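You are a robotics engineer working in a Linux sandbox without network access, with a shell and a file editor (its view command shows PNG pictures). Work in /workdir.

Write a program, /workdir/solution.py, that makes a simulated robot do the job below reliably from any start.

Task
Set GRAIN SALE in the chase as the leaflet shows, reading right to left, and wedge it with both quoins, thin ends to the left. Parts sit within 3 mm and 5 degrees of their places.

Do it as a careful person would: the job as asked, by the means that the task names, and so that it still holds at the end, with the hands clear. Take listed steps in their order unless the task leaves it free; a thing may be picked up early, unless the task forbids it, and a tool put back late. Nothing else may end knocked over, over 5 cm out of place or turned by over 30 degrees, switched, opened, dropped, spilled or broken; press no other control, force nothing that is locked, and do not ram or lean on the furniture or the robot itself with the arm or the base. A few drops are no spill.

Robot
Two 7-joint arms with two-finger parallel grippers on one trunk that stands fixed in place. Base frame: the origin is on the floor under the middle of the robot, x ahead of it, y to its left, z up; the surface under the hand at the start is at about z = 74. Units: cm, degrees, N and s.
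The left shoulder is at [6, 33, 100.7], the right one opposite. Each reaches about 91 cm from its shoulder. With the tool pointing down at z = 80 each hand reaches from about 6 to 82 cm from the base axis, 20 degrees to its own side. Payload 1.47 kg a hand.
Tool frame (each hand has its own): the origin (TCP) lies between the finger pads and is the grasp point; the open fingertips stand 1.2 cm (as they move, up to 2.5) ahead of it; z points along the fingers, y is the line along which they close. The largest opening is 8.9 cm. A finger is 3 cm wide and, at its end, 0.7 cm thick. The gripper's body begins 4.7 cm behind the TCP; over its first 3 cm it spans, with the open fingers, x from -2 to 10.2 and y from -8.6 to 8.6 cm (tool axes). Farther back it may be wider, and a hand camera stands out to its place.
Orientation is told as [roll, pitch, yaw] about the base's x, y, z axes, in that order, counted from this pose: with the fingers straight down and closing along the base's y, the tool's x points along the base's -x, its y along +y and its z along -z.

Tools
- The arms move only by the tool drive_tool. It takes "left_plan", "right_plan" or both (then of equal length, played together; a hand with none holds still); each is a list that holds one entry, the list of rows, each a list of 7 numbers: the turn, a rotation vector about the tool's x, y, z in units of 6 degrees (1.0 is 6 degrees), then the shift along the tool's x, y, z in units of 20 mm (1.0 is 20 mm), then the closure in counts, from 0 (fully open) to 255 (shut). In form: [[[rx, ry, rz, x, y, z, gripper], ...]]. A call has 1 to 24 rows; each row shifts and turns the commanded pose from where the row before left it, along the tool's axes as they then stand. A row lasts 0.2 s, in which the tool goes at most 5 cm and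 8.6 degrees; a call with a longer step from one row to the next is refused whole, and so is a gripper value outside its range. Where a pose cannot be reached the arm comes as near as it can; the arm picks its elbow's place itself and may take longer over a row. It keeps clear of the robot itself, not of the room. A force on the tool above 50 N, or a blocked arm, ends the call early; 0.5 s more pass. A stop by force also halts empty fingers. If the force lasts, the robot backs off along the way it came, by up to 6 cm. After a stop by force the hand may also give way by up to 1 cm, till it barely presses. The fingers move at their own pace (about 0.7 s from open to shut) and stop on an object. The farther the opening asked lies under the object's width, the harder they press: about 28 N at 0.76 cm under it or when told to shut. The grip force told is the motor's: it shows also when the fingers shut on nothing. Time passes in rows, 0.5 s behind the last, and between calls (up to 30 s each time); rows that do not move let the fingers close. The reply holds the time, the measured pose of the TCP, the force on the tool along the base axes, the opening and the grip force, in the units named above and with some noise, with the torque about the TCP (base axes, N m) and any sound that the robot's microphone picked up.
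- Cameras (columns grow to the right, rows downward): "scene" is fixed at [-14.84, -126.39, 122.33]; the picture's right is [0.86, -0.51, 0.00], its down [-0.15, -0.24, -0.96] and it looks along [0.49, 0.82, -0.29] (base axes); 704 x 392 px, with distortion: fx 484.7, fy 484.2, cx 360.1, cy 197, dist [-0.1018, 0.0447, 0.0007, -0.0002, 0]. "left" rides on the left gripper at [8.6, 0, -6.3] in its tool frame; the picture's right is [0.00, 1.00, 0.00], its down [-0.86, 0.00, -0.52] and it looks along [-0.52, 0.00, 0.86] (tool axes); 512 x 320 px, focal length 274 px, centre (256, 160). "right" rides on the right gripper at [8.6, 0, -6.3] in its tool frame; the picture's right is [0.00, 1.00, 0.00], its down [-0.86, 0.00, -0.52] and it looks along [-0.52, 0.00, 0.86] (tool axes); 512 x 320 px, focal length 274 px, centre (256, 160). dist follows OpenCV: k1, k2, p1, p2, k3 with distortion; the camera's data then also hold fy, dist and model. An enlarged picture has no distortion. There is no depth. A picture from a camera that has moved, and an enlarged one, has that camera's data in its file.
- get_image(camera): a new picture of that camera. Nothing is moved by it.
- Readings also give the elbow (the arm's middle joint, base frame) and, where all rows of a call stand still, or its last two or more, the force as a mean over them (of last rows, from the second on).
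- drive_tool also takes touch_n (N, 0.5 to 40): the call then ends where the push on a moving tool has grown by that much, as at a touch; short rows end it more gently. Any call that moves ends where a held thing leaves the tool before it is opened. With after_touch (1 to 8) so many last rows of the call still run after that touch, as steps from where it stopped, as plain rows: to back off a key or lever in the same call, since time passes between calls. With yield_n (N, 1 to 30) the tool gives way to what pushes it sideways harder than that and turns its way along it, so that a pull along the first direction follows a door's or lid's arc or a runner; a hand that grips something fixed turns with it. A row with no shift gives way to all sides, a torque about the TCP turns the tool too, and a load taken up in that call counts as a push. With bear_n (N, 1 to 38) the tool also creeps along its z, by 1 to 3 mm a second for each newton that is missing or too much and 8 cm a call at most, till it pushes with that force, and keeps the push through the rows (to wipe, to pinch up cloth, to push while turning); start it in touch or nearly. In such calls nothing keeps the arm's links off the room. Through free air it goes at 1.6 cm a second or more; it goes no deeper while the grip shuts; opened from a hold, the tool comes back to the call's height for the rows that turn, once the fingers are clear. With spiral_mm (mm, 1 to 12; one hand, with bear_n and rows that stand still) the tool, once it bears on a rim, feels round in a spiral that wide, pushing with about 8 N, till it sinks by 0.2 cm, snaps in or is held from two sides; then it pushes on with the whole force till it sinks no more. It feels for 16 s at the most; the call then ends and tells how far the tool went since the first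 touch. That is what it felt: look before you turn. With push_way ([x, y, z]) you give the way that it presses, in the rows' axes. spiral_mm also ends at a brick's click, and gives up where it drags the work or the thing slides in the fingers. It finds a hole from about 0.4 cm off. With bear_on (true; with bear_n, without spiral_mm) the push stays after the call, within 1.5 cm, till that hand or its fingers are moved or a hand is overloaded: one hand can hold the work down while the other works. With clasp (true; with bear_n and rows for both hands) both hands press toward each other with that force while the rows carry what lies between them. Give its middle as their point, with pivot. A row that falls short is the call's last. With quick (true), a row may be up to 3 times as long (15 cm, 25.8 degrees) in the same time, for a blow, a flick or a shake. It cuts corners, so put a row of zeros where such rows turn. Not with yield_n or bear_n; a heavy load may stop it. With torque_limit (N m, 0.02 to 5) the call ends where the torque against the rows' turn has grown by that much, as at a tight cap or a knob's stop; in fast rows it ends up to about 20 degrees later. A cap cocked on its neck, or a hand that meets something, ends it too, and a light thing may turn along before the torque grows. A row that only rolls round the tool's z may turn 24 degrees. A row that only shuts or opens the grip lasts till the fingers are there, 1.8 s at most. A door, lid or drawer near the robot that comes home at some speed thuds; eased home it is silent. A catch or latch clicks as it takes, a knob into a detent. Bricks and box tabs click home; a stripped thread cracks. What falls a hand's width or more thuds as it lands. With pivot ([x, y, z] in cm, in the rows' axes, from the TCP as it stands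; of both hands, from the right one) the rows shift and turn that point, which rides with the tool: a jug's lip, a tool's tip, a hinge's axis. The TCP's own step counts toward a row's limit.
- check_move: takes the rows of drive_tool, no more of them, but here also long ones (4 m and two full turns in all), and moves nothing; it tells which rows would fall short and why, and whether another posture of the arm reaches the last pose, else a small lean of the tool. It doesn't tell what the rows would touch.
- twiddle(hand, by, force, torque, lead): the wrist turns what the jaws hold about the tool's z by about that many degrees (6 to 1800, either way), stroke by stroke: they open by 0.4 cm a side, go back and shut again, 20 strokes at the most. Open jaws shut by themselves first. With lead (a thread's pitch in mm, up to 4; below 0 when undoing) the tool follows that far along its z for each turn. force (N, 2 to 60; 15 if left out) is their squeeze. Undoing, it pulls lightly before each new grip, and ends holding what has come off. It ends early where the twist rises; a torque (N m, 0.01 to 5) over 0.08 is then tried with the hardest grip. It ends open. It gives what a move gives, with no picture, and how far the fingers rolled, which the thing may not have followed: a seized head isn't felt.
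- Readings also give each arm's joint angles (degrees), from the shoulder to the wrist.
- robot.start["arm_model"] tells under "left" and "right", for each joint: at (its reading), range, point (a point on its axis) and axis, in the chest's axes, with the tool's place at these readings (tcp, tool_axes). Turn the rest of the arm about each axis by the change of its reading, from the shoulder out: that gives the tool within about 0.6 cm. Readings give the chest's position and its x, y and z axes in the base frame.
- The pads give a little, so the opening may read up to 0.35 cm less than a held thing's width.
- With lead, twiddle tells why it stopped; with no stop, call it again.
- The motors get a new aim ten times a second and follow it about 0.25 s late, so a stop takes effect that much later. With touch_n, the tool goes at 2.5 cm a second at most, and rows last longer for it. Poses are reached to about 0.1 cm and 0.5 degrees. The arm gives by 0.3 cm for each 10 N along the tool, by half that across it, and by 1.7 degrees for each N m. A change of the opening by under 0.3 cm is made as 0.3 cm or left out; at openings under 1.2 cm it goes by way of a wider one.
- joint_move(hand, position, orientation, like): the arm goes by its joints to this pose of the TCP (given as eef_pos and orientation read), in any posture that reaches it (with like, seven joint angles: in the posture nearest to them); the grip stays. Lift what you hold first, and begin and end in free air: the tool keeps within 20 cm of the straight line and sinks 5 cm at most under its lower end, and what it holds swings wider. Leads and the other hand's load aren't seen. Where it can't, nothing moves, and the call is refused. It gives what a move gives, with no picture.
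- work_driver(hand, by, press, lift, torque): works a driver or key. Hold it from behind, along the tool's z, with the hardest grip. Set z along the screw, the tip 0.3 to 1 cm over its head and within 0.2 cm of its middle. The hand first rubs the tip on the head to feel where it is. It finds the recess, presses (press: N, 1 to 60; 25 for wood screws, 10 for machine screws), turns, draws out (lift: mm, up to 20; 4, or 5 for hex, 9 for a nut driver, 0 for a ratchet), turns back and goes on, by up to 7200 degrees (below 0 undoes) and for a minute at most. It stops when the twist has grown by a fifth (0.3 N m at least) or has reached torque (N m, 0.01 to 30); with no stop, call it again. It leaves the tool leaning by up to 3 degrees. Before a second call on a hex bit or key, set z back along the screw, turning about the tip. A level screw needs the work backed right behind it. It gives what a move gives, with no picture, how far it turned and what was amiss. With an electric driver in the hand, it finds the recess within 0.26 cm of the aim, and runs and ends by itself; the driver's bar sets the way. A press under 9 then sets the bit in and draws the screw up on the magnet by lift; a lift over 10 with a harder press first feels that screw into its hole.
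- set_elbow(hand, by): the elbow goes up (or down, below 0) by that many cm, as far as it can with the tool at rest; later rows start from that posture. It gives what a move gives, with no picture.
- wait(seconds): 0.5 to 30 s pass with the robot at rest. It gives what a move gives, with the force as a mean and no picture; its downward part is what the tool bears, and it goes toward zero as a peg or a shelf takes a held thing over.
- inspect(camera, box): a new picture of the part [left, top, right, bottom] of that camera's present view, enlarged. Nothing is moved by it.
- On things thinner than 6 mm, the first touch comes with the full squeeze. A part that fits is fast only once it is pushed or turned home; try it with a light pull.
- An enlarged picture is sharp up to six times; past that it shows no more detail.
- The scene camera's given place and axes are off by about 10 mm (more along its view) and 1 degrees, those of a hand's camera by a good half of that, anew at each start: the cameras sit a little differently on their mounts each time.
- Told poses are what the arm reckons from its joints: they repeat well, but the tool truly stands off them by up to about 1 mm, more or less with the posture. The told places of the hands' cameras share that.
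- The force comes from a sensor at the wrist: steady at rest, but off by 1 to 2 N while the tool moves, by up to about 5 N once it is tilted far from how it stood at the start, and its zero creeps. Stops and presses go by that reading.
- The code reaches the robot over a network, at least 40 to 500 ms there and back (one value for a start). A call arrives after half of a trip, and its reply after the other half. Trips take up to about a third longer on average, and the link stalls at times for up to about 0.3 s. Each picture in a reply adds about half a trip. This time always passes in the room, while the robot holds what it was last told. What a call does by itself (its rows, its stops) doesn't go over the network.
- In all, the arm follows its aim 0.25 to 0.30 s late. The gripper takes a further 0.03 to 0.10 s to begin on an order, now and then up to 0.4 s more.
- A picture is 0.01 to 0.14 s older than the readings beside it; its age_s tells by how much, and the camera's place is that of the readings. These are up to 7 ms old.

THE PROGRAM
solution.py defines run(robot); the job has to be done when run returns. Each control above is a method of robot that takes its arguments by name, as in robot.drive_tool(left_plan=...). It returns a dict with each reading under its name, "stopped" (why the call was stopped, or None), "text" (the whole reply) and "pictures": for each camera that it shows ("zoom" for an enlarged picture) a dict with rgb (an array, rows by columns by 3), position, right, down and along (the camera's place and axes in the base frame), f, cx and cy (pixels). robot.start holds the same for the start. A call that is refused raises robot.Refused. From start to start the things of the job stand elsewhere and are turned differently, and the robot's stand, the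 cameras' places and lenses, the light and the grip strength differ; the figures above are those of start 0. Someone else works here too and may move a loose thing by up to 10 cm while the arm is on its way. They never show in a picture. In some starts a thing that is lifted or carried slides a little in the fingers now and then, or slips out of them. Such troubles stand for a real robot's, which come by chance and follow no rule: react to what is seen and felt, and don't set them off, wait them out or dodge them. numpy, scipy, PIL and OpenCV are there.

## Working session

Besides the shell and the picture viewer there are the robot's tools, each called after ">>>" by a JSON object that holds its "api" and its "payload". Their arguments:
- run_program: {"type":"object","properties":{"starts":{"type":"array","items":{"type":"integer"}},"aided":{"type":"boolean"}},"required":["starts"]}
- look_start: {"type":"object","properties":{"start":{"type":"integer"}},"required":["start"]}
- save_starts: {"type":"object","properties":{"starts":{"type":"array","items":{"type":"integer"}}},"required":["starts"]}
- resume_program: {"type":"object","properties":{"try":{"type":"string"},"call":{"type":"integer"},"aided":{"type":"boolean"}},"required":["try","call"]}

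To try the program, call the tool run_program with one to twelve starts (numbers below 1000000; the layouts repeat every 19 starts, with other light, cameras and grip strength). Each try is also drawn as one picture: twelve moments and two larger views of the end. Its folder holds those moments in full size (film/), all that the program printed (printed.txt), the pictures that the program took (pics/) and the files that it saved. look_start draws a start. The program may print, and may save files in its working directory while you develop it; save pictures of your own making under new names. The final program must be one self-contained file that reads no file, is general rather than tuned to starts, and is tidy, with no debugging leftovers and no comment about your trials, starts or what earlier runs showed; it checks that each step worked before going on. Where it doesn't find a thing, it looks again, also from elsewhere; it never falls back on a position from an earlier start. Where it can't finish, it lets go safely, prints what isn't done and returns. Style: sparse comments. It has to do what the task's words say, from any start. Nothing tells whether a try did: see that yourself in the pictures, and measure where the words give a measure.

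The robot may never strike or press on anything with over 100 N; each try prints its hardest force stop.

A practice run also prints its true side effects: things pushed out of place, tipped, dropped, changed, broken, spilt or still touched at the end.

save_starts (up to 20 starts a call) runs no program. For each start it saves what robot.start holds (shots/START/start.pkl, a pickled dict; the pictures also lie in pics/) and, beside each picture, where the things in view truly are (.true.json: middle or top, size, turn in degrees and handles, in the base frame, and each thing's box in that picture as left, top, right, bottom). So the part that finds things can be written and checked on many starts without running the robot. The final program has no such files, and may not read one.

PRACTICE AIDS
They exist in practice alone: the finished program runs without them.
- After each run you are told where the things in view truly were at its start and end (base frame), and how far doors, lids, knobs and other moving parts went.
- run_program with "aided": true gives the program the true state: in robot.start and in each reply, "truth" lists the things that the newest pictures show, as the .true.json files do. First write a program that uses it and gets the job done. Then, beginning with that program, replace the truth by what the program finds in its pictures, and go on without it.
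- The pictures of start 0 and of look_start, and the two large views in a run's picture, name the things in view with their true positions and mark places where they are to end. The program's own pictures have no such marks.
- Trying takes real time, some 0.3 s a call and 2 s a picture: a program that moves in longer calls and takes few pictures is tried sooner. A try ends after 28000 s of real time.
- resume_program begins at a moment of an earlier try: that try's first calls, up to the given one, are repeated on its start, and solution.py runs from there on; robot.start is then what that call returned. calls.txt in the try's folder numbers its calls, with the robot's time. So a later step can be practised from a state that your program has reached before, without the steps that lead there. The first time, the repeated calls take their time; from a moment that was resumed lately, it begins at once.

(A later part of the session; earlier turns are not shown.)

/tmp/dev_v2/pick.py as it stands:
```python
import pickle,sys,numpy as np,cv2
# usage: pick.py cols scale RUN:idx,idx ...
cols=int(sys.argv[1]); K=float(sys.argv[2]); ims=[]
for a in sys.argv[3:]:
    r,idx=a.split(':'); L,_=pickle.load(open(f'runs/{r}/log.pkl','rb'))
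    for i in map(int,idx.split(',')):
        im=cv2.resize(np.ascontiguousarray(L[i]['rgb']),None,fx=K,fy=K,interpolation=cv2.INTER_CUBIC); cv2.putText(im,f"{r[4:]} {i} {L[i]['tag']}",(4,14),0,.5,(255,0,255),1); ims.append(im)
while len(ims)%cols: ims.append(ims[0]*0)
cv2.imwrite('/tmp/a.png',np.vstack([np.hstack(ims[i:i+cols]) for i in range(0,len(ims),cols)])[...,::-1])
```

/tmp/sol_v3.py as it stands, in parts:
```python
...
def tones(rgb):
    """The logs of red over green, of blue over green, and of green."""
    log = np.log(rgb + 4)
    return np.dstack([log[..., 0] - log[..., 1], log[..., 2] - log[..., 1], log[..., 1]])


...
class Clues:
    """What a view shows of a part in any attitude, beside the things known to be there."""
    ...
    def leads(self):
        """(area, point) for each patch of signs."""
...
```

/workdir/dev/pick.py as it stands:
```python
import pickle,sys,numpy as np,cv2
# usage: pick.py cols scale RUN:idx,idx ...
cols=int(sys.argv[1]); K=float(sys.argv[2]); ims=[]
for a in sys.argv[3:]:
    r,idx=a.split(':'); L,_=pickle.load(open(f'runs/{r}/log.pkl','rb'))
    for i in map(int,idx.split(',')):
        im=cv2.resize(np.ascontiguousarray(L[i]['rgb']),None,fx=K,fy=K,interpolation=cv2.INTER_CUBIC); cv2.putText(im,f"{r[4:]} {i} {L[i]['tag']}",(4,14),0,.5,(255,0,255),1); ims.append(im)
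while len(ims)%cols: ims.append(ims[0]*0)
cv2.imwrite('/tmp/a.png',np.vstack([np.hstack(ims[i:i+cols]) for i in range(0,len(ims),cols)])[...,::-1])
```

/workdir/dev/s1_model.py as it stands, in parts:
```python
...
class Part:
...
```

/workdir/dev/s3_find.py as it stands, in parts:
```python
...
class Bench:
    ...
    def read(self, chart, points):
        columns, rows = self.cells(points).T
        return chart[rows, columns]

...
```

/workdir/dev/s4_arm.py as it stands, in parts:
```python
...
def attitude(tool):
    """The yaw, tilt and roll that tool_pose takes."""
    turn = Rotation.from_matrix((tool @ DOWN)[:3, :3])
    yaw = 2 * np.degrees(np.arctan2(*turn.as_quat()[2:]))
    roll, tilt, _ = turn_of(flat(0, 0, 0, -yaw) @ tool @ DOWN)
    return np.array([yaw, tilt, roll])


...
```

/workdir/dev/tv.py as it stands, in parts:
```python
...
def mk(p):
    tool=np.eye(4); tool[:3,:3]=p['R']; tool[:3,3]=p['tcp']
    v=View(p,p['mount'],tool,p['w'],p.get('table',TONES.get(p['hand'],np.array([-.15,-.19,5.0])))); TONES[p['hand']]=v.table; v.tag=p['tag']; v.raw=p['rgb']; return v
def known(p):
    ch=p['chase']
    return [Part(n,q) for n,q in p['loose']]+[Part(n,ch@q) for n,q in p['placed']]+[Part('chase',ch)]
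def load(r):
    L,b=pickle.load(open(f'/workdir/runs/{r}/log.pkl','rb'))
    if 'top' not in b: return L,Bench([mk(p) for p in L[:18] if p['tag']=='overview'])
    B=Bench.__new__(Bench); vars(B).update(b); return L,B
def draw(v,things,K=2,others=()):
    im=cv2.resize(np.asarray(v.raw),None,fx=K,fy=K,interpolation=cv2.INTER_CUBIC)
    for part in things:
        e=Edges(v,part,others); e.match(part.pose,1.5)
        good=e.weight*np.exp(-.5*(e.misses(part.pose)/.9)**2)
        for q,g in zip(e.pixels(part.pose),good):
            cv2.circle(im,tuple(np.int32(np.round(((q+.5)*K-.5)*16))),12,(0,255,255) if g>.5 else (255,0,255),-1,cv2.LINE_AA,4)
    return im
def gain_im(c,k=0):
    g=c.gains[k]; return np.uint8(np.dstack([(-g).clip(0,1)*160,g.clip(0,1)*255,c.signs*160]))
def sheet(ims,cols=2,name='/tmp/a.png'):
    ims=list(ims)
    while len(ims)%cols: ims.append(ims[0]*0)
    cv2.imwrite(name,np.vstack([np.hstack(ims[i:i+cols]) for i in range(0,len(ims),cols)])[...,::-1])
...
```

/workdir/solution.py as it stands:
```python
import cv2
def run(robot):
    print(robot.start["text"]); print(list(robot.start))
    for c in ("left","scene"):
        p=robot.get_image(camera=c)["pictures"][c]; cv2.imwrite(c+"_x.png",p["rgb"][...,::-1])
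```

>>> {"api": "resume_program", "payload": {"try": "012_start9", "call": 278}}

```text
start 9: the program ran to its end; ended at 442 s after 2 calls; force stops 0; side effects: fm g00 is still touched; picture: runs/013_start9/film.png
truly, at the start (base frame, cm): steel chase middle [59.5, 1.1, 75.0], turned -78.0 degrees; long furniture stick middle [80.7, -28.1, 74.8], turned -145.0 degrees; short furniture stick middle [76.7, 31.3, 74.8], turned -104.0 degrees; brass rule middle [65.8, -23.4, 75.2], turned -92.0 degrees; wooden g letter middle [69.7, 40.2, 75.2], turned -71.0 degrees; wooden r letter middle [59.0, 53.2, 75.2], turned -67.0 degrees; wooden a letter middle [37.6, 0.1, 75.2], turned 1.0 degrees; wooden i letter middle [84.3, 39.1, 75.2], turned -116.0 degrees; wooden n letter middle [64.9, 20.9, 75.2], turned -126.0 degrees; blank quad middle [41.3, -28.1, 74.8], turned 108.0 degrees; wooden s letter middle [42.1, 24.6, 75.2], turned 56.0 degrees; wooden a letter middle [41.5, 11.9, 75.2], turned -144.0 degrees; wooden l letter middle [46.1, 35.6, 75.2], turned 152.0 degrees; wooden e letter middle [56.4, 23.2, 75.2], turned 35.0 degrees; blank quad middle [63.6, -43.4, 74.8], turned 70.0 degrees; tapered foot stick middle [54.0, -17.5, 74.8], turned -26.0 degrees
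truly, at the end (base frame, cm): steel chase middle [59.5, 1.1, 75.0], turned -78.0 degrees; long furniture stick middle [66.6, 2.6, 75.5], turned -78.0 degrees; short furniture stick middle [59.0, 9.1, 75.5], turned -78.0 degrees; brass rule middle [65.8, -23.4, 75.2], turned -92.0 degrees; wooden g letter middle [62.7, -5.1, 79.0], turned -78.0 degrees; wooden r letter middle [62.9, -5.5, 75.9], turned -78.0 degrees; wooden i letter middle [59.6, 2.9, 75.9], turned -73.0 degrees; wooden n letter middle [62.3, 6.9, 75.9], turned -79.0 degrees; blank quad middle [41.3, -28.1, 74.8], turned 108.0 degrees; wooden a letter middle [57.1, -1.7, 75.9], turned -109.0 degrees; wooden e letter middle [56.4, 23.2, 75.2], turned 35.0 degrees; blank quad middle [63.6, -43.4, 74.8], turned 70.0 degrees; tapered foot stick middle [54.0, -17.5, 74.8], turned -26.0 degrees; red quoin middle [58.1, -29.4, 75.0], turned 40.0 degrees; green quoin middle [49.2, -30.2, 75.0], turned -8.0 degrees; leaflet middle [84.1, 3.0, 87.3], turned -90.0 degrees
time: 441.3
left_eef_pos: [62.97, -6.58, 81.18]
left_orientation: [-0.2, 0.0, 101.5]
left_wrist_force: [-1.8, -1.4, 5.7]
left_ft_torque: [0.08, -0.03, 0.01]
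left_gripper_width: 4.99
left_gripper_force: 19.8
left_joint angles: [34.8, 56.1, 0.0, 57.9, -0.2, 65.9, -43.6]
left_elbow: [28.39, 17.41, 112.7]
right_eef_pos: [29.92, -48.1, 104.02]
right_orientation: [0.0, 0.0, -90.0]
right_wrist_force: [-0.3, 0.0, -0.1]
right_ft_torque: [0.0, -0.04, -0.02]
right_gripper_width: 8.83
right_gripper_force: 0.0
right_joint angles: [-34.3, -39.0, 1.6, 138.6, 1.0, 80.4, -123.2]
right_elbow: [-5.82, -24.82, 126.8]
chest position: [-0.03, -0.01, 100.69]
chest axes: [[1.0, -0.0003, 0.0002], [0.0003, 1.0, -0.0001], [-0.0002, 0.0001, 1.0]]
['stopped', 'text', 'time', 'left_eef_pos', 'left_orientation', 'left_wrist_force', 'left_ft_torque', 'left_gripper_width', 'left_gripper_force', 'left_joint angles', 'left_elbow', 'right_eef_pos', 'right_orientation', 'right_wrist_force', 'right_ft_torque', 'right_gripper_width', 'right_gripper_force', 'right_joint angles', 'right_elbow', 'chest position', 'chest axes', 'pictures', 'arm_model']
```

```bash
cd /workdir; cp /tmp/sol_v3.py solution.py; for s in 4 6 10 11 18; do echo == $s; grep -E "RETRY|failed|locate|guesses|gauge|hand_over|LOST|NO ROOM|MISSING|cpu" runs/012_start$s/notes.txt | cut -c1-150; done; echo; grep -E "rule" runs/012_start10/notes.txt | cut -c1-120; echo == 12;  grep -vE " (chase|close_on|offset|final|seen|early) " runs/012_start12/notes.txt | awk '$1>560' | cut -c1-150 | head -60
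```

```text
== 4
 141.5 p23 failed take<bring<advance<work<run<run<<module><_run_code
 141.5 p23 RETRY it is not where it was seen
 148.9 p24 spot MISSING
== 6
 185.7 p29 failed settle<jump<travel<go<set_in<bring<advance<work
 185.7 p29 RETRY it slipped out of the fingers
 212.7 p40 locate N [70.07 36.63 75.5 ] [70.06 36.53 74.  ][  0.    0.  167.8] 1.10 5
 212.7 p40 guesses [0. 0. 1.]1.85 [0. 0. 1.]1.81 [ 0.  0. -1.]0.47 [ 0.  0. -1.]0.46
 292.1 p49 failed take<bring<advance<work<run<run<<module><_run_code
 292.1 p49 RETRY it is not where it was seen
 303.6 p51 spot MISSING
== 10
 173.6 p23 failed take<bring<advance<work<run<run<<module><_run_code
 173.6 p23 RETRY it is not where it was seen
 180.9 p24 spot MISSING
1027.9 p96 push NO ROOM
1027.9 p96 push NO ROOM
1027.9 p96 push NO ROOM
== 11
 257.2 p44 failed settle<drive<creep<_creep2<feel<push<push_up
 257.2 p44 RETRY the arm fell short
 259.8 p44 failed settle<drive<move<lift<rise<recover<advance<work
 259.8 p44 RETRY the arm fell short
 458.3 p65 failed settle<drive<move<slant_in<set_in<bring<advance<work
 458.3 p65 RETRY the arm fell short
 493.8 p71 locate rule [ 66.33 -18.1   75.5 ] [ 65.9  -11.88  74.  ][ 0.   0.  94.1] 0.51 5
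 493.8 p71 guesses [ 0.  0. -1.]1.38 [ 0.  0. -1.]1.38 [0. 0. 1.]1.28 [0. 0. 1.]1.27
 493.8 p71 hand_over False
 541.0 p77 locate rule [56.02 -8.56 75.5 ] [62.16 -8.01 74.  ][  -0.    -0.  -175.8] 0.59 5
 541.0 p77 guesses [0. 0. 1.]1.40 [ 0.  0. -1.]1.40 [0. 0. 1.]1.40 [ 0.  0. -1.]1.40
 635.7 p85 failed take<bring<advance<work<run<run<<module><_run_code
 635.7 p85 RETRY it is not where it was seen
 642.1 p86 spot MISSING
== 18
 173.3 p24 failed settle<drive<creep<_creep2<feel<put_down<bring<advance
 173.3 p24 RETRY the arm fell short
 205.2 p27 locate short stick [83.95 50.57 75.5 ] [84.03 50.59 75.6 ][ 83.6 159.4   0. ] 0.96 2
 205.2 p27 guesses [0. 0. 1.]1.86 [0. 0. 1.]1.85 [ 0.  0. -1.]1.83 [ 0.  0. -1.]1.83 [-1.  0.  0.]1.70 [1. 0. 0.]1.70
 222.0 p27 failed lower<close_round<gauge<stand_up<retrieve<advance<work<run
 222.0 p27 RETRY something was in the way
 257.4 p33 locate short stick [78.51 48.35 75.5 ] [78.56 48.35 75.6 ][ 83.7 159.3   0. ] 0.92 5
 257.4 p33 guesses [0. 0. 1.]1.82 [0. 0. 1.]1.82 [ 0.  0. -1.]1.80 [ 0.  0. -1.]1.80 [1. 0. 0.]1.70 [-1.  0.  0.]1.69
 269.5 p33 gauge 1.71 [1.7  1.7  1.7  1.7  1.61 1.61 1.61 1.61] [0. 0. 1.]

 474.3 p50 plan rule [ 55.76 -13.17] left [83.  0.  0.] None
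 479.1 p51 spot rule [-0.1   0.09  0.  ][0.  0.  0.3] 0.83
 522.0 p54 seen rule 0.84 [-0.02  0.1  -0.02]
1024.1 p95 seen rule 0.80 [-0.02  0.53  0.01]
1027.9 p96 seen rule 0.86 [ 0.16  0.34 -0.08]
final rule [ 0.16  0.34 -0.08]
== 12
 564.4 p75 plan G [56. 18.] right [243.   0.   0.] None
 570.9 p76 spot G [0.05 0.16 0.  ][ 0.   0.  -0.6] 0.88 0.72
 587.3 p78 wall 0.06
 591.9 p78 touch True 0.15
 604.1 p78 push True 0.52
 626.3 p79 push True 0.75
 644.5 p80 push True 0.96
 662.2 p81 push True 0.99
 669.6 p82 lose LOST G
 673.1 p83 take_stock 10 wanted [] low ['rule:0.74']
 698.1 p93 locate G [ 65.91 -13.23  75.5 ] [ 65.58 -15.36  74.7 ][  0.    0.  -83.9] 0.88 5
 698.1 p93 guesses [0. 0. 1.]1.40 [0. 0. 1.]1.28 [ 0.  0. -1.]0.58 [ 0.  0. -1.]0.57
 698.1 p93 relay G ('right', array([-84.,   0.,   0.]), np.float64(5.0), array([46., -8.]), array([-84.,   0.,   0.]))
 723.3 p94 take_stock 10 wanted [] low ['rule:0.74']
 748.1 p104 locate G [46.02 -8.04 75.5 ] [46.03 -8.06 74.  ][ 0.   0.  92.9] 0.92 5
 748.1 p104 guesses [0. 0. 1.]1.57 [0. 0. 1.]1.48 [ 0.  0. -1.]0.71 [ 0.  0. -1.]0.71
 781.9 p110 push True 0.33
 798.4 p111 push True 0.55
 814.0 p112 push True 0.79
 821.2 p113 plan G [46.02 -8.16] right [-85.   0.   0.] None
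 825.5 p114 spot G [-0.07  0.02  0.  ][ 0.   0.  -0.5] 0.87 0.71
 841.9 p116 wall -0.05
 846.4 p116 touch True 0.19
 862.1 p116 push True 0.41
 869.4 p117 plan rule [ 63.15 -28.95] right [260.   0.   0.] None
 873.6 p118 spot rule [0.1  0.01 0.  ][ 0.   0.  -0.5] 0.81
 890.3 p120 touch True 0.00
 892.6 p120 level [ 0.2 -0.1 -2.2] [0.02 0.03 0.01]
 906.9 p120 push True 0.52
 911.7 p121 plan quad [ 45.69 -16.12] right [64.  0.  0.] None
 920.0 p122 spot quad [-0.13 -0.04  0.  ][0.  0.  0.6] 0.95
 938.1 p124 touch True 0.08
 945.4 p124 wall -0.10
 950.8 p124 push True 0.42
 961.6 p125 plan E [43.67 29.95] left [209.   0.   0.] None
 970.5 p126 spot E [0.02 0.12 0.  ][ 0.   0.  -0.2] 0.88 0.46
 981.0 p127 failed settle<jump<travel<go<set_in<bring<advance<work
 981.0 p127 RETRY it slipped out of the fingers
 988.0 p128 take_stock 7 wanted [] low []
1010.0 p138 locate E [64.97 -4.6  75.5 ] [64.76 -4.27 74.7 ][0.  0.  2.4] 0.34 5
1010.0 p138 guesses [0. 0. 1.]0.78 [0. 0. 1.]0.68 [ 0.  0. -1.]0.52 [ 0.  0. -1.]0.52 [1. 0. 0.]0.37 [-1.  0.  0.]0.37
1010.0 p138 relay E None
1010.0 p138 failed stand_up<retrieve<advance<work<run<run<<module><_run_code
1010.0 p138 RETRY it lies where the fingers cannot get at it
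1024.6 p139 take_stock 7 wanted [] low []
1053.8 p149 locate E [65.62 -6.89 75.5 ] [66.06 -9.19 75.19][ -5.4 -16.  -91.9] 0.34 5
1053.8 p149 relay E ('right', array([-3.,  1., -1.]), np.float64(2.8), array([60.,  8.]), array([-3.,  8., 12.]))
1072.9 p149 failed take<carry<stand_up<retrieve<advance<work<run<run
1072.9 p149 RETRY it is not where it was seen
1081.1 p150 take_stock 7 wanted [] low []
1106.1 p160 locate E [ 65.45 -10.79  75.5 ] [ 64.71 -13.08  74.7 ][ 0.   0.  23.7] 0.35 5
1106.1 p160 guesses [0. 0. 1.]0.57 [0. 0. 1.]0.49 [-1.  0.  0.]0.28 [1. 0. 0.]0.28 [ 0.  0. -1.]0.25 [-1.  0.  0.]0.25
1106.1 p160 relay E None
1106.1 p160 failed stand_up<retrieve<advance<work<run<run<<module><_run_code
1106.1 p160 RETRY it lies where the fingers cannot get at it
1122.2 p161 take_stock 7 wanted [] low []
1145.1 p171 locate E [ 65.61 -12.06  75.5 ] [ 64.6 -13.9  74.7][  0.    0.  178.3] 0.31 5
1145.1 p171 guesses [0. 0. 1.]0.67 [ 0.  0. -1.]0.61 [ 0.  0. -1.]0.61 [0. 0. 1.]0.61 [-1.  0.  0.]0.44 [1. 0. 0.]0.41
1145.1 p171 relay E None
1145.1 p171 failed stand_up<retrieve<advance<work<run<run<<module><_run_code
```

```bash
cd /workdir; grep -vE " (chase|close_on|offset|final|early) " runs/012_start12/notes.txt | awk '$1>400 && $1<830' | grep -E "seen|push|touch" | cut -c1-100; python3 dev/pick.py 3 0.8 012_start12:77,78,79,80,81,126,127,128,130
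```

```text
 400.1 p62 seen I 0.80 [ 0.04  0.05 -0.05]
 427.7 p65 touch True 0.00
 437.4 p65 push True 0.36
 444.7 p66 seen A 0.84 [-0.   -0.11 -0.23]
 510.4 p71 touch True -0.04
 520.1 p71 failed settle<drive<creep<_creep2<feel<push<push_up
 527.3 p72 seen long stick 0.90 [-0.02 -0.05  0.19]
 527.3 p72 seen short stick 0.97 [-0.   -0.04 -0.1 ]
 527.3 p72 seen N 0.91 [-0.03 -0.05 -0.11]
 527.3 p72 seen I 0.79 [-0.05 -0.01  0.32]
 527.3 p72 seen A 0.89 [-0.07 -0.12  0.06]
 527.3 p72 seen R 0.00 [-0.08 -1.85 -0.93]
 537.1 p73 seen R 0.86 [-0.09 -0.16 -0.02]
 591.9 p78 touch True 0.15
 604.1 p78 push True 0.52
 614.8 p79 seen G 0.77 [-0.19 -0.4   0.22]
 626.3 p79 push True 0.75
 633.5 p80 seen G 0.79 [-0.16 -0.79  0.26]
 644.5 p80 push True 0.96
 651.7 p81 seen G 0.79 [-0.14 -0.76  0.56]
 662.2 p81 push True 0.99
 669.6 p82 seen G 0.81 [-0.09 -0.83  1.81]
 757.7 p105 seen long stick 0.95 [-0.15 -0.33  0.04]
 757.7 p105 seen short stick 0.98 [ 0.   -0.28  0.  ]
 757.7 p105 seen N 0.92 [-0.03 -0.35  0.35]
 757.7 p105 seen I 0.84 [-0.05 -0.4   0.14]
 757.7 p105 seen A 0.85 [-0.02 -0.46  1.1 ]
 757.7 p105 seen R 0.93 [ 0.03 -0.47  2.49]
 761.8 p106 seen long stick 0.94 [-0.06 -0.3   0.05]
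 764.7 p107 seen N 0.84 [-0.   -0.28  0.43]
 767.2 p108 seen I 0.74 [-0.02 -0.36  0.55]
 769.7 p109 seen A 0.79 [-0.02 -0.41  0.8 ]
 772.2 p110 seen R 0.83 [ 0.03 -0.4   2.24]
 781.9 p110 push True 0.33
 789.1 p111 seen I 0.73 [-0.04  0.04 -0.1 ]
 798.4 p111 push True 0.55
 805.6 p112 seen A 0.78 [-0.04 -0.2  -0.11]
 814.0 p112 push True 0.79
 821.2 p113 seen R 0.81 [ 0.07 -0.2   0.28]
```

View /tmp/a.png

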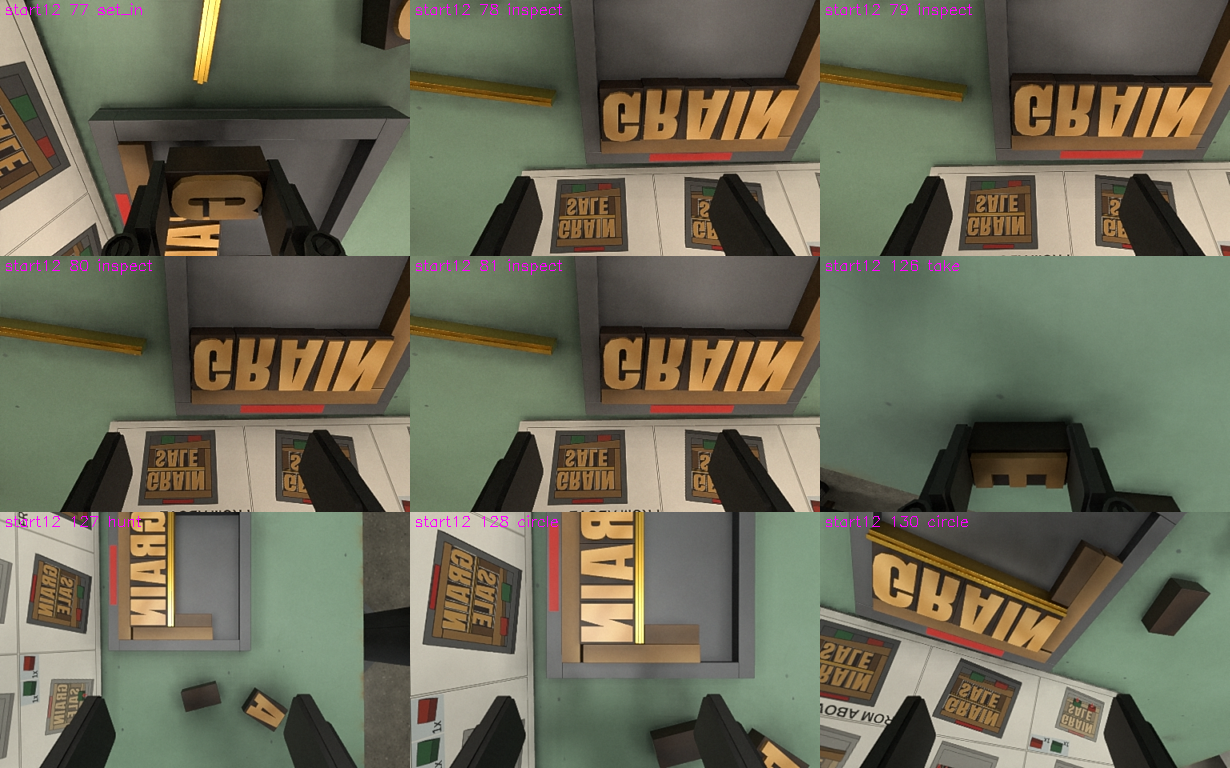

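```bash
cd /workdir; grep -E " chase " runs/012_start12/notes.txt | awk '$1>500 && $1<1000' | cut -c1-90; python3 - <<'E'
exec(open('/workdir/dev/tv.py').read())
L,B=load('012_start12')
c0=L[20]['chase']
print([ (i,L[i]['hand'][0],L[i]['tag'][:4],(inv(c0)@L[i]['chase'])[:2,3].round(2).tolist()) for i in list(range(66,83))+list(range(104,128))])
sheet([draw(mk(L[i]),[Part('chase',L[i+1]['chase'])],1,known(L[i])[:-1]) for i in (78,79,77,104)])
E
for s in 11:257 12:520 18:173; do grep -E " ${s#*:}\.[0-9] s" runs/012_start${s%:*}/calls.txt; done
```

```text
 527.3 p72 chase [ 0.04 -0.03  0.  ][0.  0.  0.2] 0.80 400
 537.1 p73 chase [0.08 0.11 0.  ][0. 0. 0.] 0.68 266
 583.2 p78 chase [-0.07 -0.04  0.  ][ 0.   0.  -0.2] 0.59 225
 614.8 p79 chase [0.16 0.36 0.  ][0.  0.  0.5] 0.52 257
 633.5 p80 chase [0.   0.18 0.  ][0.  0.  0.3] 0.49 238
 651.7 p81 chase [0.   0.03 0.  ][ 0.  0. -0.] 0.60 192
 669.6 p82 chase [-0.04  0.01  0.  ][ 0.   0.  -0.1] 0.62 192
 757.7 p105 chase [ 0.02 -0.66  0.  ][ 0.   0.  -0.7] 0.78 391
 761.8 p106 chase [-0.09  0.11  0.  ][0.  0.  0.2] 0.78 192
 764.7 p107 chase [-0.06 -0.01  0.  ][ 0.   0.  -0.1] 0.75 271
 767.2 p108 chase [0.02 0.02 0.  ][0.  0.  0.1] 0.82 264
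 769.7 p109 chase [ 0.03 -0.03  0.  ][0. 0. 0.] 0.84 270
 772.2 p110 chase [-0.01 -0.05  0.  ][ 0.  0. -0.] 0.81 265
 789.1 p111 chase [-0.    0.08  0.  ][ 0.  0. -0.] 0.72 265
 805.6 p112 chase [0.01 0.22 0.  ][ 0.   0.  -0.1] 0.69 272
 821.2 p113 chase [-0.   -0.03  0.  ][ 0.  0. -0.] 0.63 265
 837.1 p116 chase [ 0.08 -0.22  0.  ][ 0.   0.  -0.3] 0.67 162
 869.4 p117 chase [-0.11  0.25  0.  ][ 0.  0. -0.] 0.55 222
 884.0 p120 chase [ 0.12 -0.27  0.  ][0.  0.  0.3] 0.87 221
 911.7 p121 chase [-0.11  0.28  0.  ][0. 0. 0.] 0.84 263
 930.8 p124 chase [-0.07 -0.31  0.  ][ 0.   0.  -0.2] 0.82 109
 961.6 p125 chase [0.05 0.13 0.  ][0.  0.  0.3] 0.71 381
[(66, 'l', 'spot', [-0.06, 0.01]), (67, 'l', 'take', [-0.06, 0.01]), (68, 'r', 'spot', [-0.06, 0.01]), (69, 'r', 'take', [-0.06, 0.01]), (70, 'r', 'set_', [-0.06, 0.01]), (71, 'r', 'revi', [-0.18, -0.02]), (72, 'r', 'insp', [-0.14, -0.05]), (73, 'l', 'spot', [-0.05, 0.06]), (74, 'l', 'take', [-0.05, 0.06]), (75, 'r', 'spot', [-0.05, 0.06]), (76, 'r', 'take', [-0.05, 0.06]), (77, 'r', 'set_', [-0.05, 0.06]), (78, 'r', 'insp', [-0.12, 0.01]), (79, 'r', 'insp', [0.05, 0.38]), (80, 'r', 'insp', [0.05, 0.55]), (81, 'r', 'insp', [0.05, 0.58]), (82, 'r', 'hunt', [0.01, 0.59]), (104, 'r', 'revi', [0.01, 0.59]), (105, 'r', 'insp', [0.05, -0.07]), (106, 'r', 'insp', [-0.04, 0.04]), (107, 'r', 'insp', [-0.11, 0.03]), (108, 'r', 'insp', [-0.09, 0.05]), (109, 'r', 'insp', [-0.05, 0.02]), (110, 'r', 'insp', [-0.06, -0.03]), (111, 'r', 'insp', [-0.06, 0.05]), (112, 'r', 'insp', [-0.05, 0.27]), (113, 'r', 'spot', [-0.05, 0.24]), (114, 'r', 'take', [-0.05, 0.24]), (115, 'r', 'set_', [-0.05, 0.24]), (116, 'r', 'insp', [0.02, 0.02]), (117, 'r', 'spot', [-0.09, 0.26]), (118, 'r', 'take', [-0.09, 0.26]), (119, 'r', 'set_', [-0.09, 0.26]), (120, 'r',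 'insp', [0.03, -0.01]), (121, 'r', 'spot', [-0.07, 0.28]), (122, 'r', 'take', [-0.07, 0.28]), (123, 'r', 'set_', [-0.07, 0.28]), (124, 'r', 'insp', [-0.15, -0.03]), (125, 'l', 'spot', [-0.09, 0.09]), (126, 'l', 'take', [-0.09, 0.09]), (127, 'l', 'hunt', [-0.09, 0.09])]
181 257.2 s drive_tool
335 520.1 s drive_tool
100 173.3 s drive_tool
```

View /tmp/a.png

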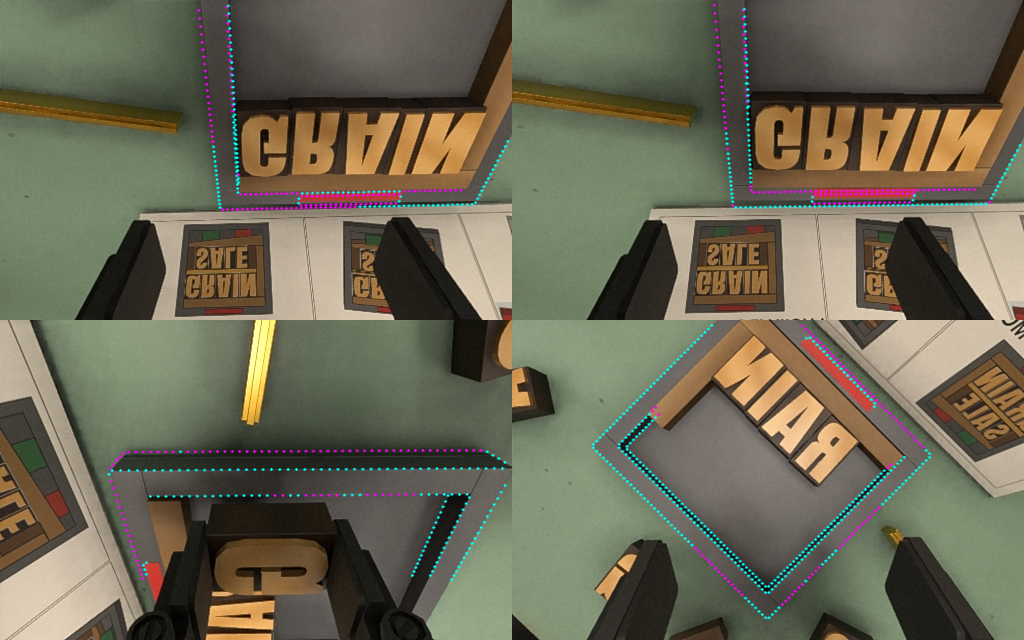

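```bash
cd /workdir; cat > solution.py <<'E'
def run(robot):
    print("\n".join(l for l in robot.start["text"].splitlines() if "chest" not in l and "elbow" not in l))
E
grep -B6 -A3 "257.2" runs/012_start11/notes.txt | cut -c1-140
```

```text
 223.3 p42 spot N [-0.11  0.06  0.  ][ 0.   0.  -0.1] 0.80 0.78
 228.4 p42 close_on 5.00 5.00
 229.5 p43 offset 0.00
 237.2 p44 chase [-0.03  0.06  0.  ][0.  0.  0.1] 0.82 166
 244.1 p44 touch True 0.06
 251.9 p44 early 4 1.00 [ 0.01 -1.    0.  ] [-1.4 -0.3  2.5]
 257.2 p44 failed settle<drive<creep<_creep2<feel<push<push_up
 257.2 p44 RETRY the arm fell short
 259.8 p44 failed settle<drive<move<lift<rise<recover<advance<work
 259.8 p44 RETRY the arm fell short
 267.0 p45 chase [-0.   -0.07  0.  ][ 0.   0.  -0.1] 0.87 409
```

>>> {"api": "resume_program", "payload": {"try": "012_start11", "call": 181}}

```text
start 11: the program ran to its end; ended at 257 s after 0 calls; force stops 0; side effects: fm n04 is still touched; picture: runs/014_start11/film.png
truly, at the start (base frame, cm): steel chase middle [63.6, 10.9, 75.0], turned -180.0 degrees; long furniture stick middle [75.4, -29.5, 74.8], turned 82.0 degrees; short furniture stick middle [59.0, 40.8, 74.8], turned -24.0 degrees; brass rule middle [65.9, -11.9, 75.2], turned 95.0 degrees; wooden g letter middle [49.9, 51.4, 75.2], turned -127.0 degrees; wooden r letter middle [47.4, 19.3, 75.2], turned -76.0 degrees; wooden a letter middle [49.6, 25.8, 75.2], turned -70.0 degrees; wooden i letter middle [46.3, 32.3, 75.2], turned 46.0 degrees; wooden n letter middle [45.9, 2.2, 75.2], turned 7.0 degrees; blank quad middle [60.6, -25.9, 74.8], turned 132.0 degrees; wooden s letter middle [51.6, 39.8, 75.2], turned 113.0 degrees; wooden a letter middle [59.3,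 30.9, 75.2], turned -87.0 degrees; wooden l letter middle [77.2, 44.6, 75.2], turned -71.0 degrees; wooden e letter middle [66.6, 28.2, 75.2], turned -23.0 degrees; blank quad middle [47.7, -26.7, 74.8], turned -174.0 degrees; tapered foot stick middle [54.3, -15.1, 74.8], turned 7.0 degrees
truly, at the end (base frame, cm): steel chase middle [63.6, 10.9, 75.0], turned -180.0 degrees; long furniture stick middle [63.6, 3.5, 75.5], turned -180.0 degrees; short furniture stick middle [71.5, 9.8, 75.5], turned 0.0 degrees; brass rule middle [65.9, -11.9, 75.2], turned 95.0 degrees; wooden g letter middle [49.9, 51.4, 75.2], turned -127.0 degrees; wooden r letter middle [47.4, 19.3, 75.2], turned -76.0 degrees; wooden a letter middle [49.6, 25.8, 75.2], turned -70.0 degrees; wooden i letter middle [46.3, 32.3, 75.2], turned 46.0 degrees; wooden n letter middle [68.7, 6.9, 75.9], turned -180.0 degrees; blank quad middle [60.6, -25.9, 74.8], turned 132.0 degrees; wooden s letter middle [51.6, 39.8, 75.2], turned 113.0 degrees; wooden a letter middle [59.3, 30.9, 75.2], turned -87.0 degrees; wooden l letter middle [77.2, 44.6, 75.2], turned -71.0 degrees; wooden e letter middle [66.6, 28.2, 75.2], turned -23.0 degrees; blank quad middle [47.7, -26.7, 74.8], turned -174.0 degrees; tapered foot stick middle [54.3, -15.1, 74.8], turned 7.0 degrees
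time: 257.2
left_eef_pos: [68.84, 9.78, 79.1]
left_orientation: [0.2, 0.0, 0.5]
left_wrist_force: [-1.1, 2.8, 4.2]
left_ft_torque: [-0.06, -0.01, 0.01]
left_gripper_width: 0.0
left_gripper_force: 22.1
left_joint angles: [18.9, 51.4, 2.2, 69.9, -2.2, 58.9, -158.1]
right_eef_pos: [30.03, -48.01, 104.0]
right_orientation: [0.0, 0.2, -89.8]
right_wrist_force: [-0.2, -0.1, -0.7]
right_ft_torque: [0.02, -0.02, 0.0]
right_gripper_width: 8.88
right_gripper_force: 0.1
right_joint angles: [-34.1, -38.8, 1.5, 138.5, 1.1, 80.4, -123.4]
left joints allow a turn about the tool's z of: [30.0, -360.0]
```

>>> {"api": "resume_program", "payload": {"try": "012_start18", "call": 100}}

```text
start 18: the program ran to its end; ended at 173 s after 0 calls; force stops 0; side effects: fm side is still touched; picture: runs/015_start18/film.png
truly, at the start (base frame, cm): steel chase middle [57.9, 3.8, 75.0], turned -116.0 degrees; long furniture stick middle [57.1, -21.4, 74.8], turned -91.0 degrees; short furniture stick middle [84.1, 50.4, 74.8], turned 125.0 degrees; brass rule middle [68.4, -23.8, 75.2], turned 32.0 degrees; wooden g letter middle [49.7, 48.3, 75.2], turned 6.0 degrees; wooden r letter middle [72.7, 31.0, 75.2], turned -52.0 degrees; wooden a letter middle [48.3, 32.9, 75.2], turned -137.0 degrees; wooden i letter middle [62.9, 22.1, 75.2], turned 23.0 degrees; wooden n letter middle [85.9, 29.7, 75.2], turned -6.0 degrees; blank quad middle [65.3, -38.0, 74.8], turned -14.0 degrees; wooden s letter middle [70.4, 41.5, 75.2], turned -166.0 degrees; wooden a letter middle [56.3, 30.2, 75.2], turned 21.0 degrees; wooden l letter middle [61.1, 40.3, 75.2], turned -9.0 degrees; wooden e letter middle [74.8, 22.6, 75.2], turned -148.0 degrees; blank quad middle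 [73.7, -14.0, 74.8], turned 17.0 degrees; tapered foot stick middle [52.4, -24.3, 74.8], turned -86.0 degrees
truly, at the end (base frame, cm): steel chase middle [57.9, 3.8, 75.0], turned -116.0 degrees; long furniture stick middle [64.5, 0.6, 75.5], turned -116.0 degrees; short furniture stick middle [74.2, 49.9, 74.8], turned 79.0 degrees; brass rule middle [68.4, -23.8, 75.2], turned 32.0 degrees; wooden g letter middle [49.7, 48.3, 75.2], turned 6.0 degrees; wooden r letter middle [72.7, 31.0, 75.2], turned -52.0 degrees; wooden a letter middle [48.3, 32.9, 75.2], turned -137.0 degrees; wooden i letter middle [62.9, 22.1, 75.2], turned 23.0 degrees; wooden n letter middle [85.9, 29.7, 75.2], turned -6.0 degrees; blank quad middle [65.3, -38.0, 74.8], turned -14.0 degrees; wooden s letter middle [70.4, 41.5, 75.2], turned -166.0 degrees; wooden a letter middle [56.3, 30.2, 75.2], turned 21.0 degrees; wooden l letter middle [61.1, 40.3, 75.2], turned -9.0 degrees; wooden e letter middle [74.8, 22.6, 75.2], turned -148.0 degrees; blank quad middle [73.7, -14.0, 74.8], turned 17.0 degrees; tapered foot stick middle [52.4, -24.3, 74.8], turned -86.0 degrees
time: 173.3
left_eef_pos: [73.46, 50.15, 77.37]
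left_orientation: [0.0, 24.2, 169.7]
left_wrist_force: [1.1, 0.1, 2.9]
left_ft_torque: [0.02, 0.05, 0.02]
left_gripper_width: 1.67
left_gripper_force: 23.1
left_joint angles: [-16.1, 45.8, 0.9, 90.8, 25.0, 23.4, -47.3]
right_eef_pos: [30.0, -48.0, 104.0]
right_orientation: [-0.1, -0.1, -90.0]
right_wrist_force: [-0.2, 0.2, 0.0]
right_ft_torque: [-0.02, -0.03, -0.02]
right_gripper_width: 8.87
right_gripper_force: 0.1
right_joint angles: [-29.2, -38.9, -1.9, 138.5, -1.3, 80.5, -120.5]
left joints allow a turn about the tool's z of: [180.0, -240.0]
```

```bash
cd /workdir; cp /tmp/sol_v3.py solution.py; awk '$1>440 && $1<470' runs/012_start11/notes.txt | cut -c1-120; python3 - <<'E'
exec(open('/workdir/dev/tv.py').read())
L,B=load('012_start12')
ims=[]
for i in (127,130,138):
    v=mk(L[i]); c=Clues(v,'E',known(L[i]),B)
    print([(round(a,1),p.round(1).tolist()) for a,p in c.leads()])
    ims+=[np.asarray(v.raw),gain_im(c)]
v=mk(L[127]); print(v.table)
for px in ((250,228),(245,235),(190,60),(190,100),(200,125),(160,100),(230,130)): print(px,v.rgb[px[1],px[0]].round(),v.colours.warmth[px[1],px[0]].round(2),(tones(v.rgb)-v.table)[px[1],px[0]])
sheet(ims)
E
```

```text
 446.2 p63 spot rule [0.14 0.06 0.  ][ 0.   0.  -0.5] 0.82
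 451.2 p63 close_on 0.80 0.80
 452.2 p64 offset -0.20
 457.3 p65 chase [ 0.03 -0.12  0.  ][ 0.   0.  -0.1] 0.81 251
 458.3 p65 failed settle<drive<move<slant_in<set_in<bring<advance<work
 458.3 p65 RETRY the arm fell short
[(np.float64(18.8), [65.0, -4.6, 75.5]), (np.float64(10.7), [58.8, 7.9, 75.5])]
[(np.float64(16.6), [58.7, 7.8, 75.5])]
[(np.float64(11.4), [58.7, 7.5, 75.5]), (np.float64(26.3), [65.6, -6.9, 75.5])]
[-0.17 -0.17  4.98]
(250, 228) [53. 46. 39.] 0.29 [ 0.32  0.03 -1.08]
(245, 235) [47. 40. 35.] 0.27 [ 0.32  0.05 -1.2 ]
(190, 60) [93. 76. 54.] 0.51 [ 0.36 -0.15 -0.6 ]
(190, 100) [219. 174. 119.] 0.6 [ 0.4 -0.2  0.2]
(200, 125) [111.  93.  74.] 0.39 [ 0.34 -0.05 -0.41]
(160, 100) [140. 112.  81.] 0.54 [ 0.39 -0.15 -0.23]
(230, 130) [124. 107.  89.] 0.32 [ 0.32 -0.   -0.27]
```

View /tmp/a.png

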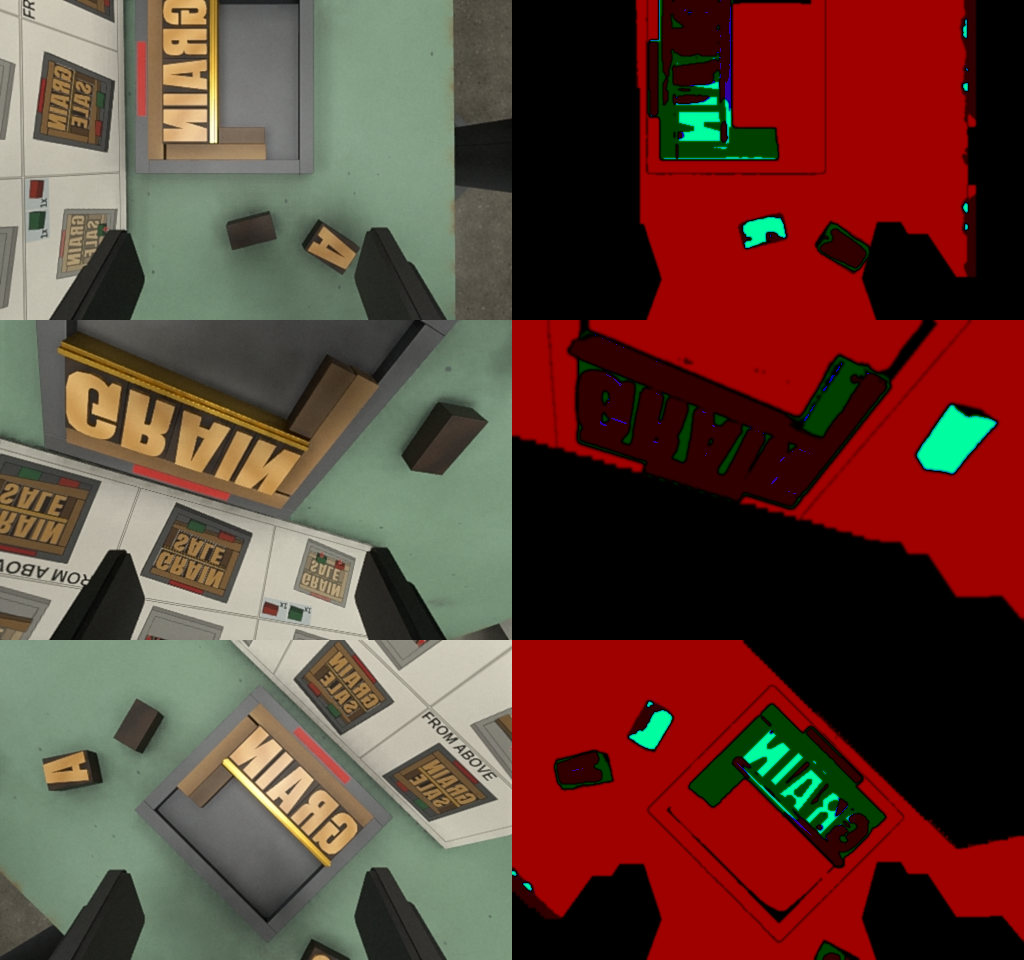

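```bash
cd /workdir; cat > solution.py <<'E'
def run(robot):
    show = lambda r: print(*[l for l in r["text"].splitlines() if l.startswith(("left_e", "left_o", "left_wr", "left_j", "left j", "right_j", "right_e", "right_o", "right j","right_wr")) or ":" not in l], r["stopped"], sep="\n")
    show(robot.start); show(robot.wait(seconds=1.0))
E
grep -E " 45[5-9]\.[0-9] s" runs/012_start11/calls.txt; python3 - <<'E'
exec(open('/workdir/dev/tv.py').read()); exec(open('/workdir/dev/s4_arm.py').read())
L,B=load('012_start11'); p=L[64]; v=mk(p); print(p['hand'],p['tcp'],attitude(v.tool),p['carried'][0],(inv(p['chase'])@v.tool@inv(p['carried'][1]))[:3])
sheet([L[i]['rgb'] for i in (63,64)])
E
```

```text
315 456.2 s joint_move
316 457.3 s wait
317 457.4 s get_image
318 458.3 s drive_tool
319 459.9 s wait
right [62.46 11.63 80.88] [ 0.3  0.  -0.1] rule [[ 1.    0.   -0.    0.83]
 [-0.    1.   -0.   -0.83]
 [ 0.    0.    1.    3.66]]
```

>>> {"api": "resume_program", "payload": {"try": "012_start11", "call": 318}}

```text
start 11: the program ran to its end; ended at 460 s after 1 calls; force stops 0; side effects: fm rule is still touched; picture: runs/016_start11/film.png
truly, at the start (base frame, cm): steel chase middle [63.6, 10.9, 75.0], turned -180.0 degrees; long furniture stick middle [75.4, -29.5, 74.8], turned 82.0 degrees; short furniture stick middle [59.0, 40.8, 74.8], turned -24.0 degrees; brass rule middle [65.9, -11.9, 75.2], turned 95.0 degrees; wooden g letter middle [49.9, 51.4, 75.2], turned -127.0 degrees; wooden r letter middle [47.4, 19.3, 75.2], turned -76.0 degrees; wooden a letter middle [49.6, 25.8, 75.2], turned -70.0 degrees; wooden i letter middle [46.3, 32.3, 75.2], turned 46.0 degrees; wooden n letter middle [45.9, 2.2, 75.2], turned 7.0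 degrees; blank quad middle [60.6, -25.9, 74.8], turned 132.0 degrees; wooden s letter middle [51.6, 39.8, 75.2], turned 113.0 degrees; wooden a letter middle [59.3, 30.9, 75.2], turned -87.0 degrees; wooden l letter middle [77.2, 44.6, 75.2], turned -71.0 degrees; wooden e letter middle [66.6, 28.2, 75.2], turned -23.0 degrees; blank quad middle [47.7, -26.7, 74.8], turned -174.0 degrees; tapered foot stick middle [54.3, -15.1, 74.8], turned 7.0 degrees
truly, at the end (base frame, cm): steel chase middle [63.6, 10.9, 75.0], turned -180.0 degrees; long furniture stick middle [63.6, 3.5, 75.5], turned -180.0 degrees; short furniture stick middle [71.5, 9.8, 75.5], turned 0.0 degrees; brass rule middle [62.3, 11.5, 78.9], turned -180.0 degrees; wooden g letter middle [56.7, 6.9, 75.9], turned -180.0 degrees; wooden r letter middle [60.1, 6.9, 75.9], turned -180.0 degrees; wooden a letter middle [49.6, 25.8, 75.2], turned -70.0 degrees; wooden i letter middle [66.0, 7.0, 75.9], turned 0.0 degrees; wooden n letter middle [68.7, 7.0, 75.9], turned -180.0 degrees; blank quad middle [60.6, -25.9, 74.8], turned 132.0 degrees; wooden a letter middle [63.4, 7.1, 75.9], turned -180.0 degrees; wooden e letter middle [66.6, 28.2, 75.2], turned -23.0 degrees; blank quad middle [47.7, -26.7, 74.8], turned -174.0 degrees; tapered foot stick middle [54.3, -15.1, 74.8], turned 7.0 degrees; red quoin middle [70.4, -30.4, 75.0], turned -76.0 degrees; green quoin middle [50.7, -33.9, 75.0], turned -155.0 degrees
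left_eef_pos: [29.97, 47.97, 103.99]
left_orientation: [0.0, -0.2, 89.9]
left_wrist_force: [0.2, -0.2, 0.2]
left_joint angles: [-29.3, -39.2, -1.9, 138.8, -1.3, 80.3, -120.6]
left_elbow: [-6.71, 26.1, 126.7]
right_eef_pos: [62.16, 11.58, 80.92]
right_orientation: [0.0, 1.7, 0.2]
right_wrist_force: [-0.5, -0.2, -3.0]
right_joint angles: [37.6, 75.3, 2.7, 23.1, -1.6, 83.0, -141.7]
right_elbow: [29.41, -14.69, 103.1]
right joints allow a turn about the tool's z of: [320.0, -30.0]
None
left_eef_pos: [29.97, 47.97, 103.99]
left_orientation: [0.0, -0.2, 89.9]
left_wrist_force: [0.4, 0.1, 0.4]
left_joint angles: [-29.3, -39.2, -1.9, 138.7, -1.3, 80.3, -120.6]
left_elbow: [-6.71, 26.1, 126.7]
right_eef_pos: [62.15, 11.58, 80.92]
right_orientation: [0.0, 1.7, 0.3]
right_wrist_force: [-0.5, -0.2, -3.0]
right_joint angles: [37.6, 75.2, 2.7, 23.2, -1.6, 83.0, -141.8]
right_elbow: [29.41, -14.69, 103.1]
None
```

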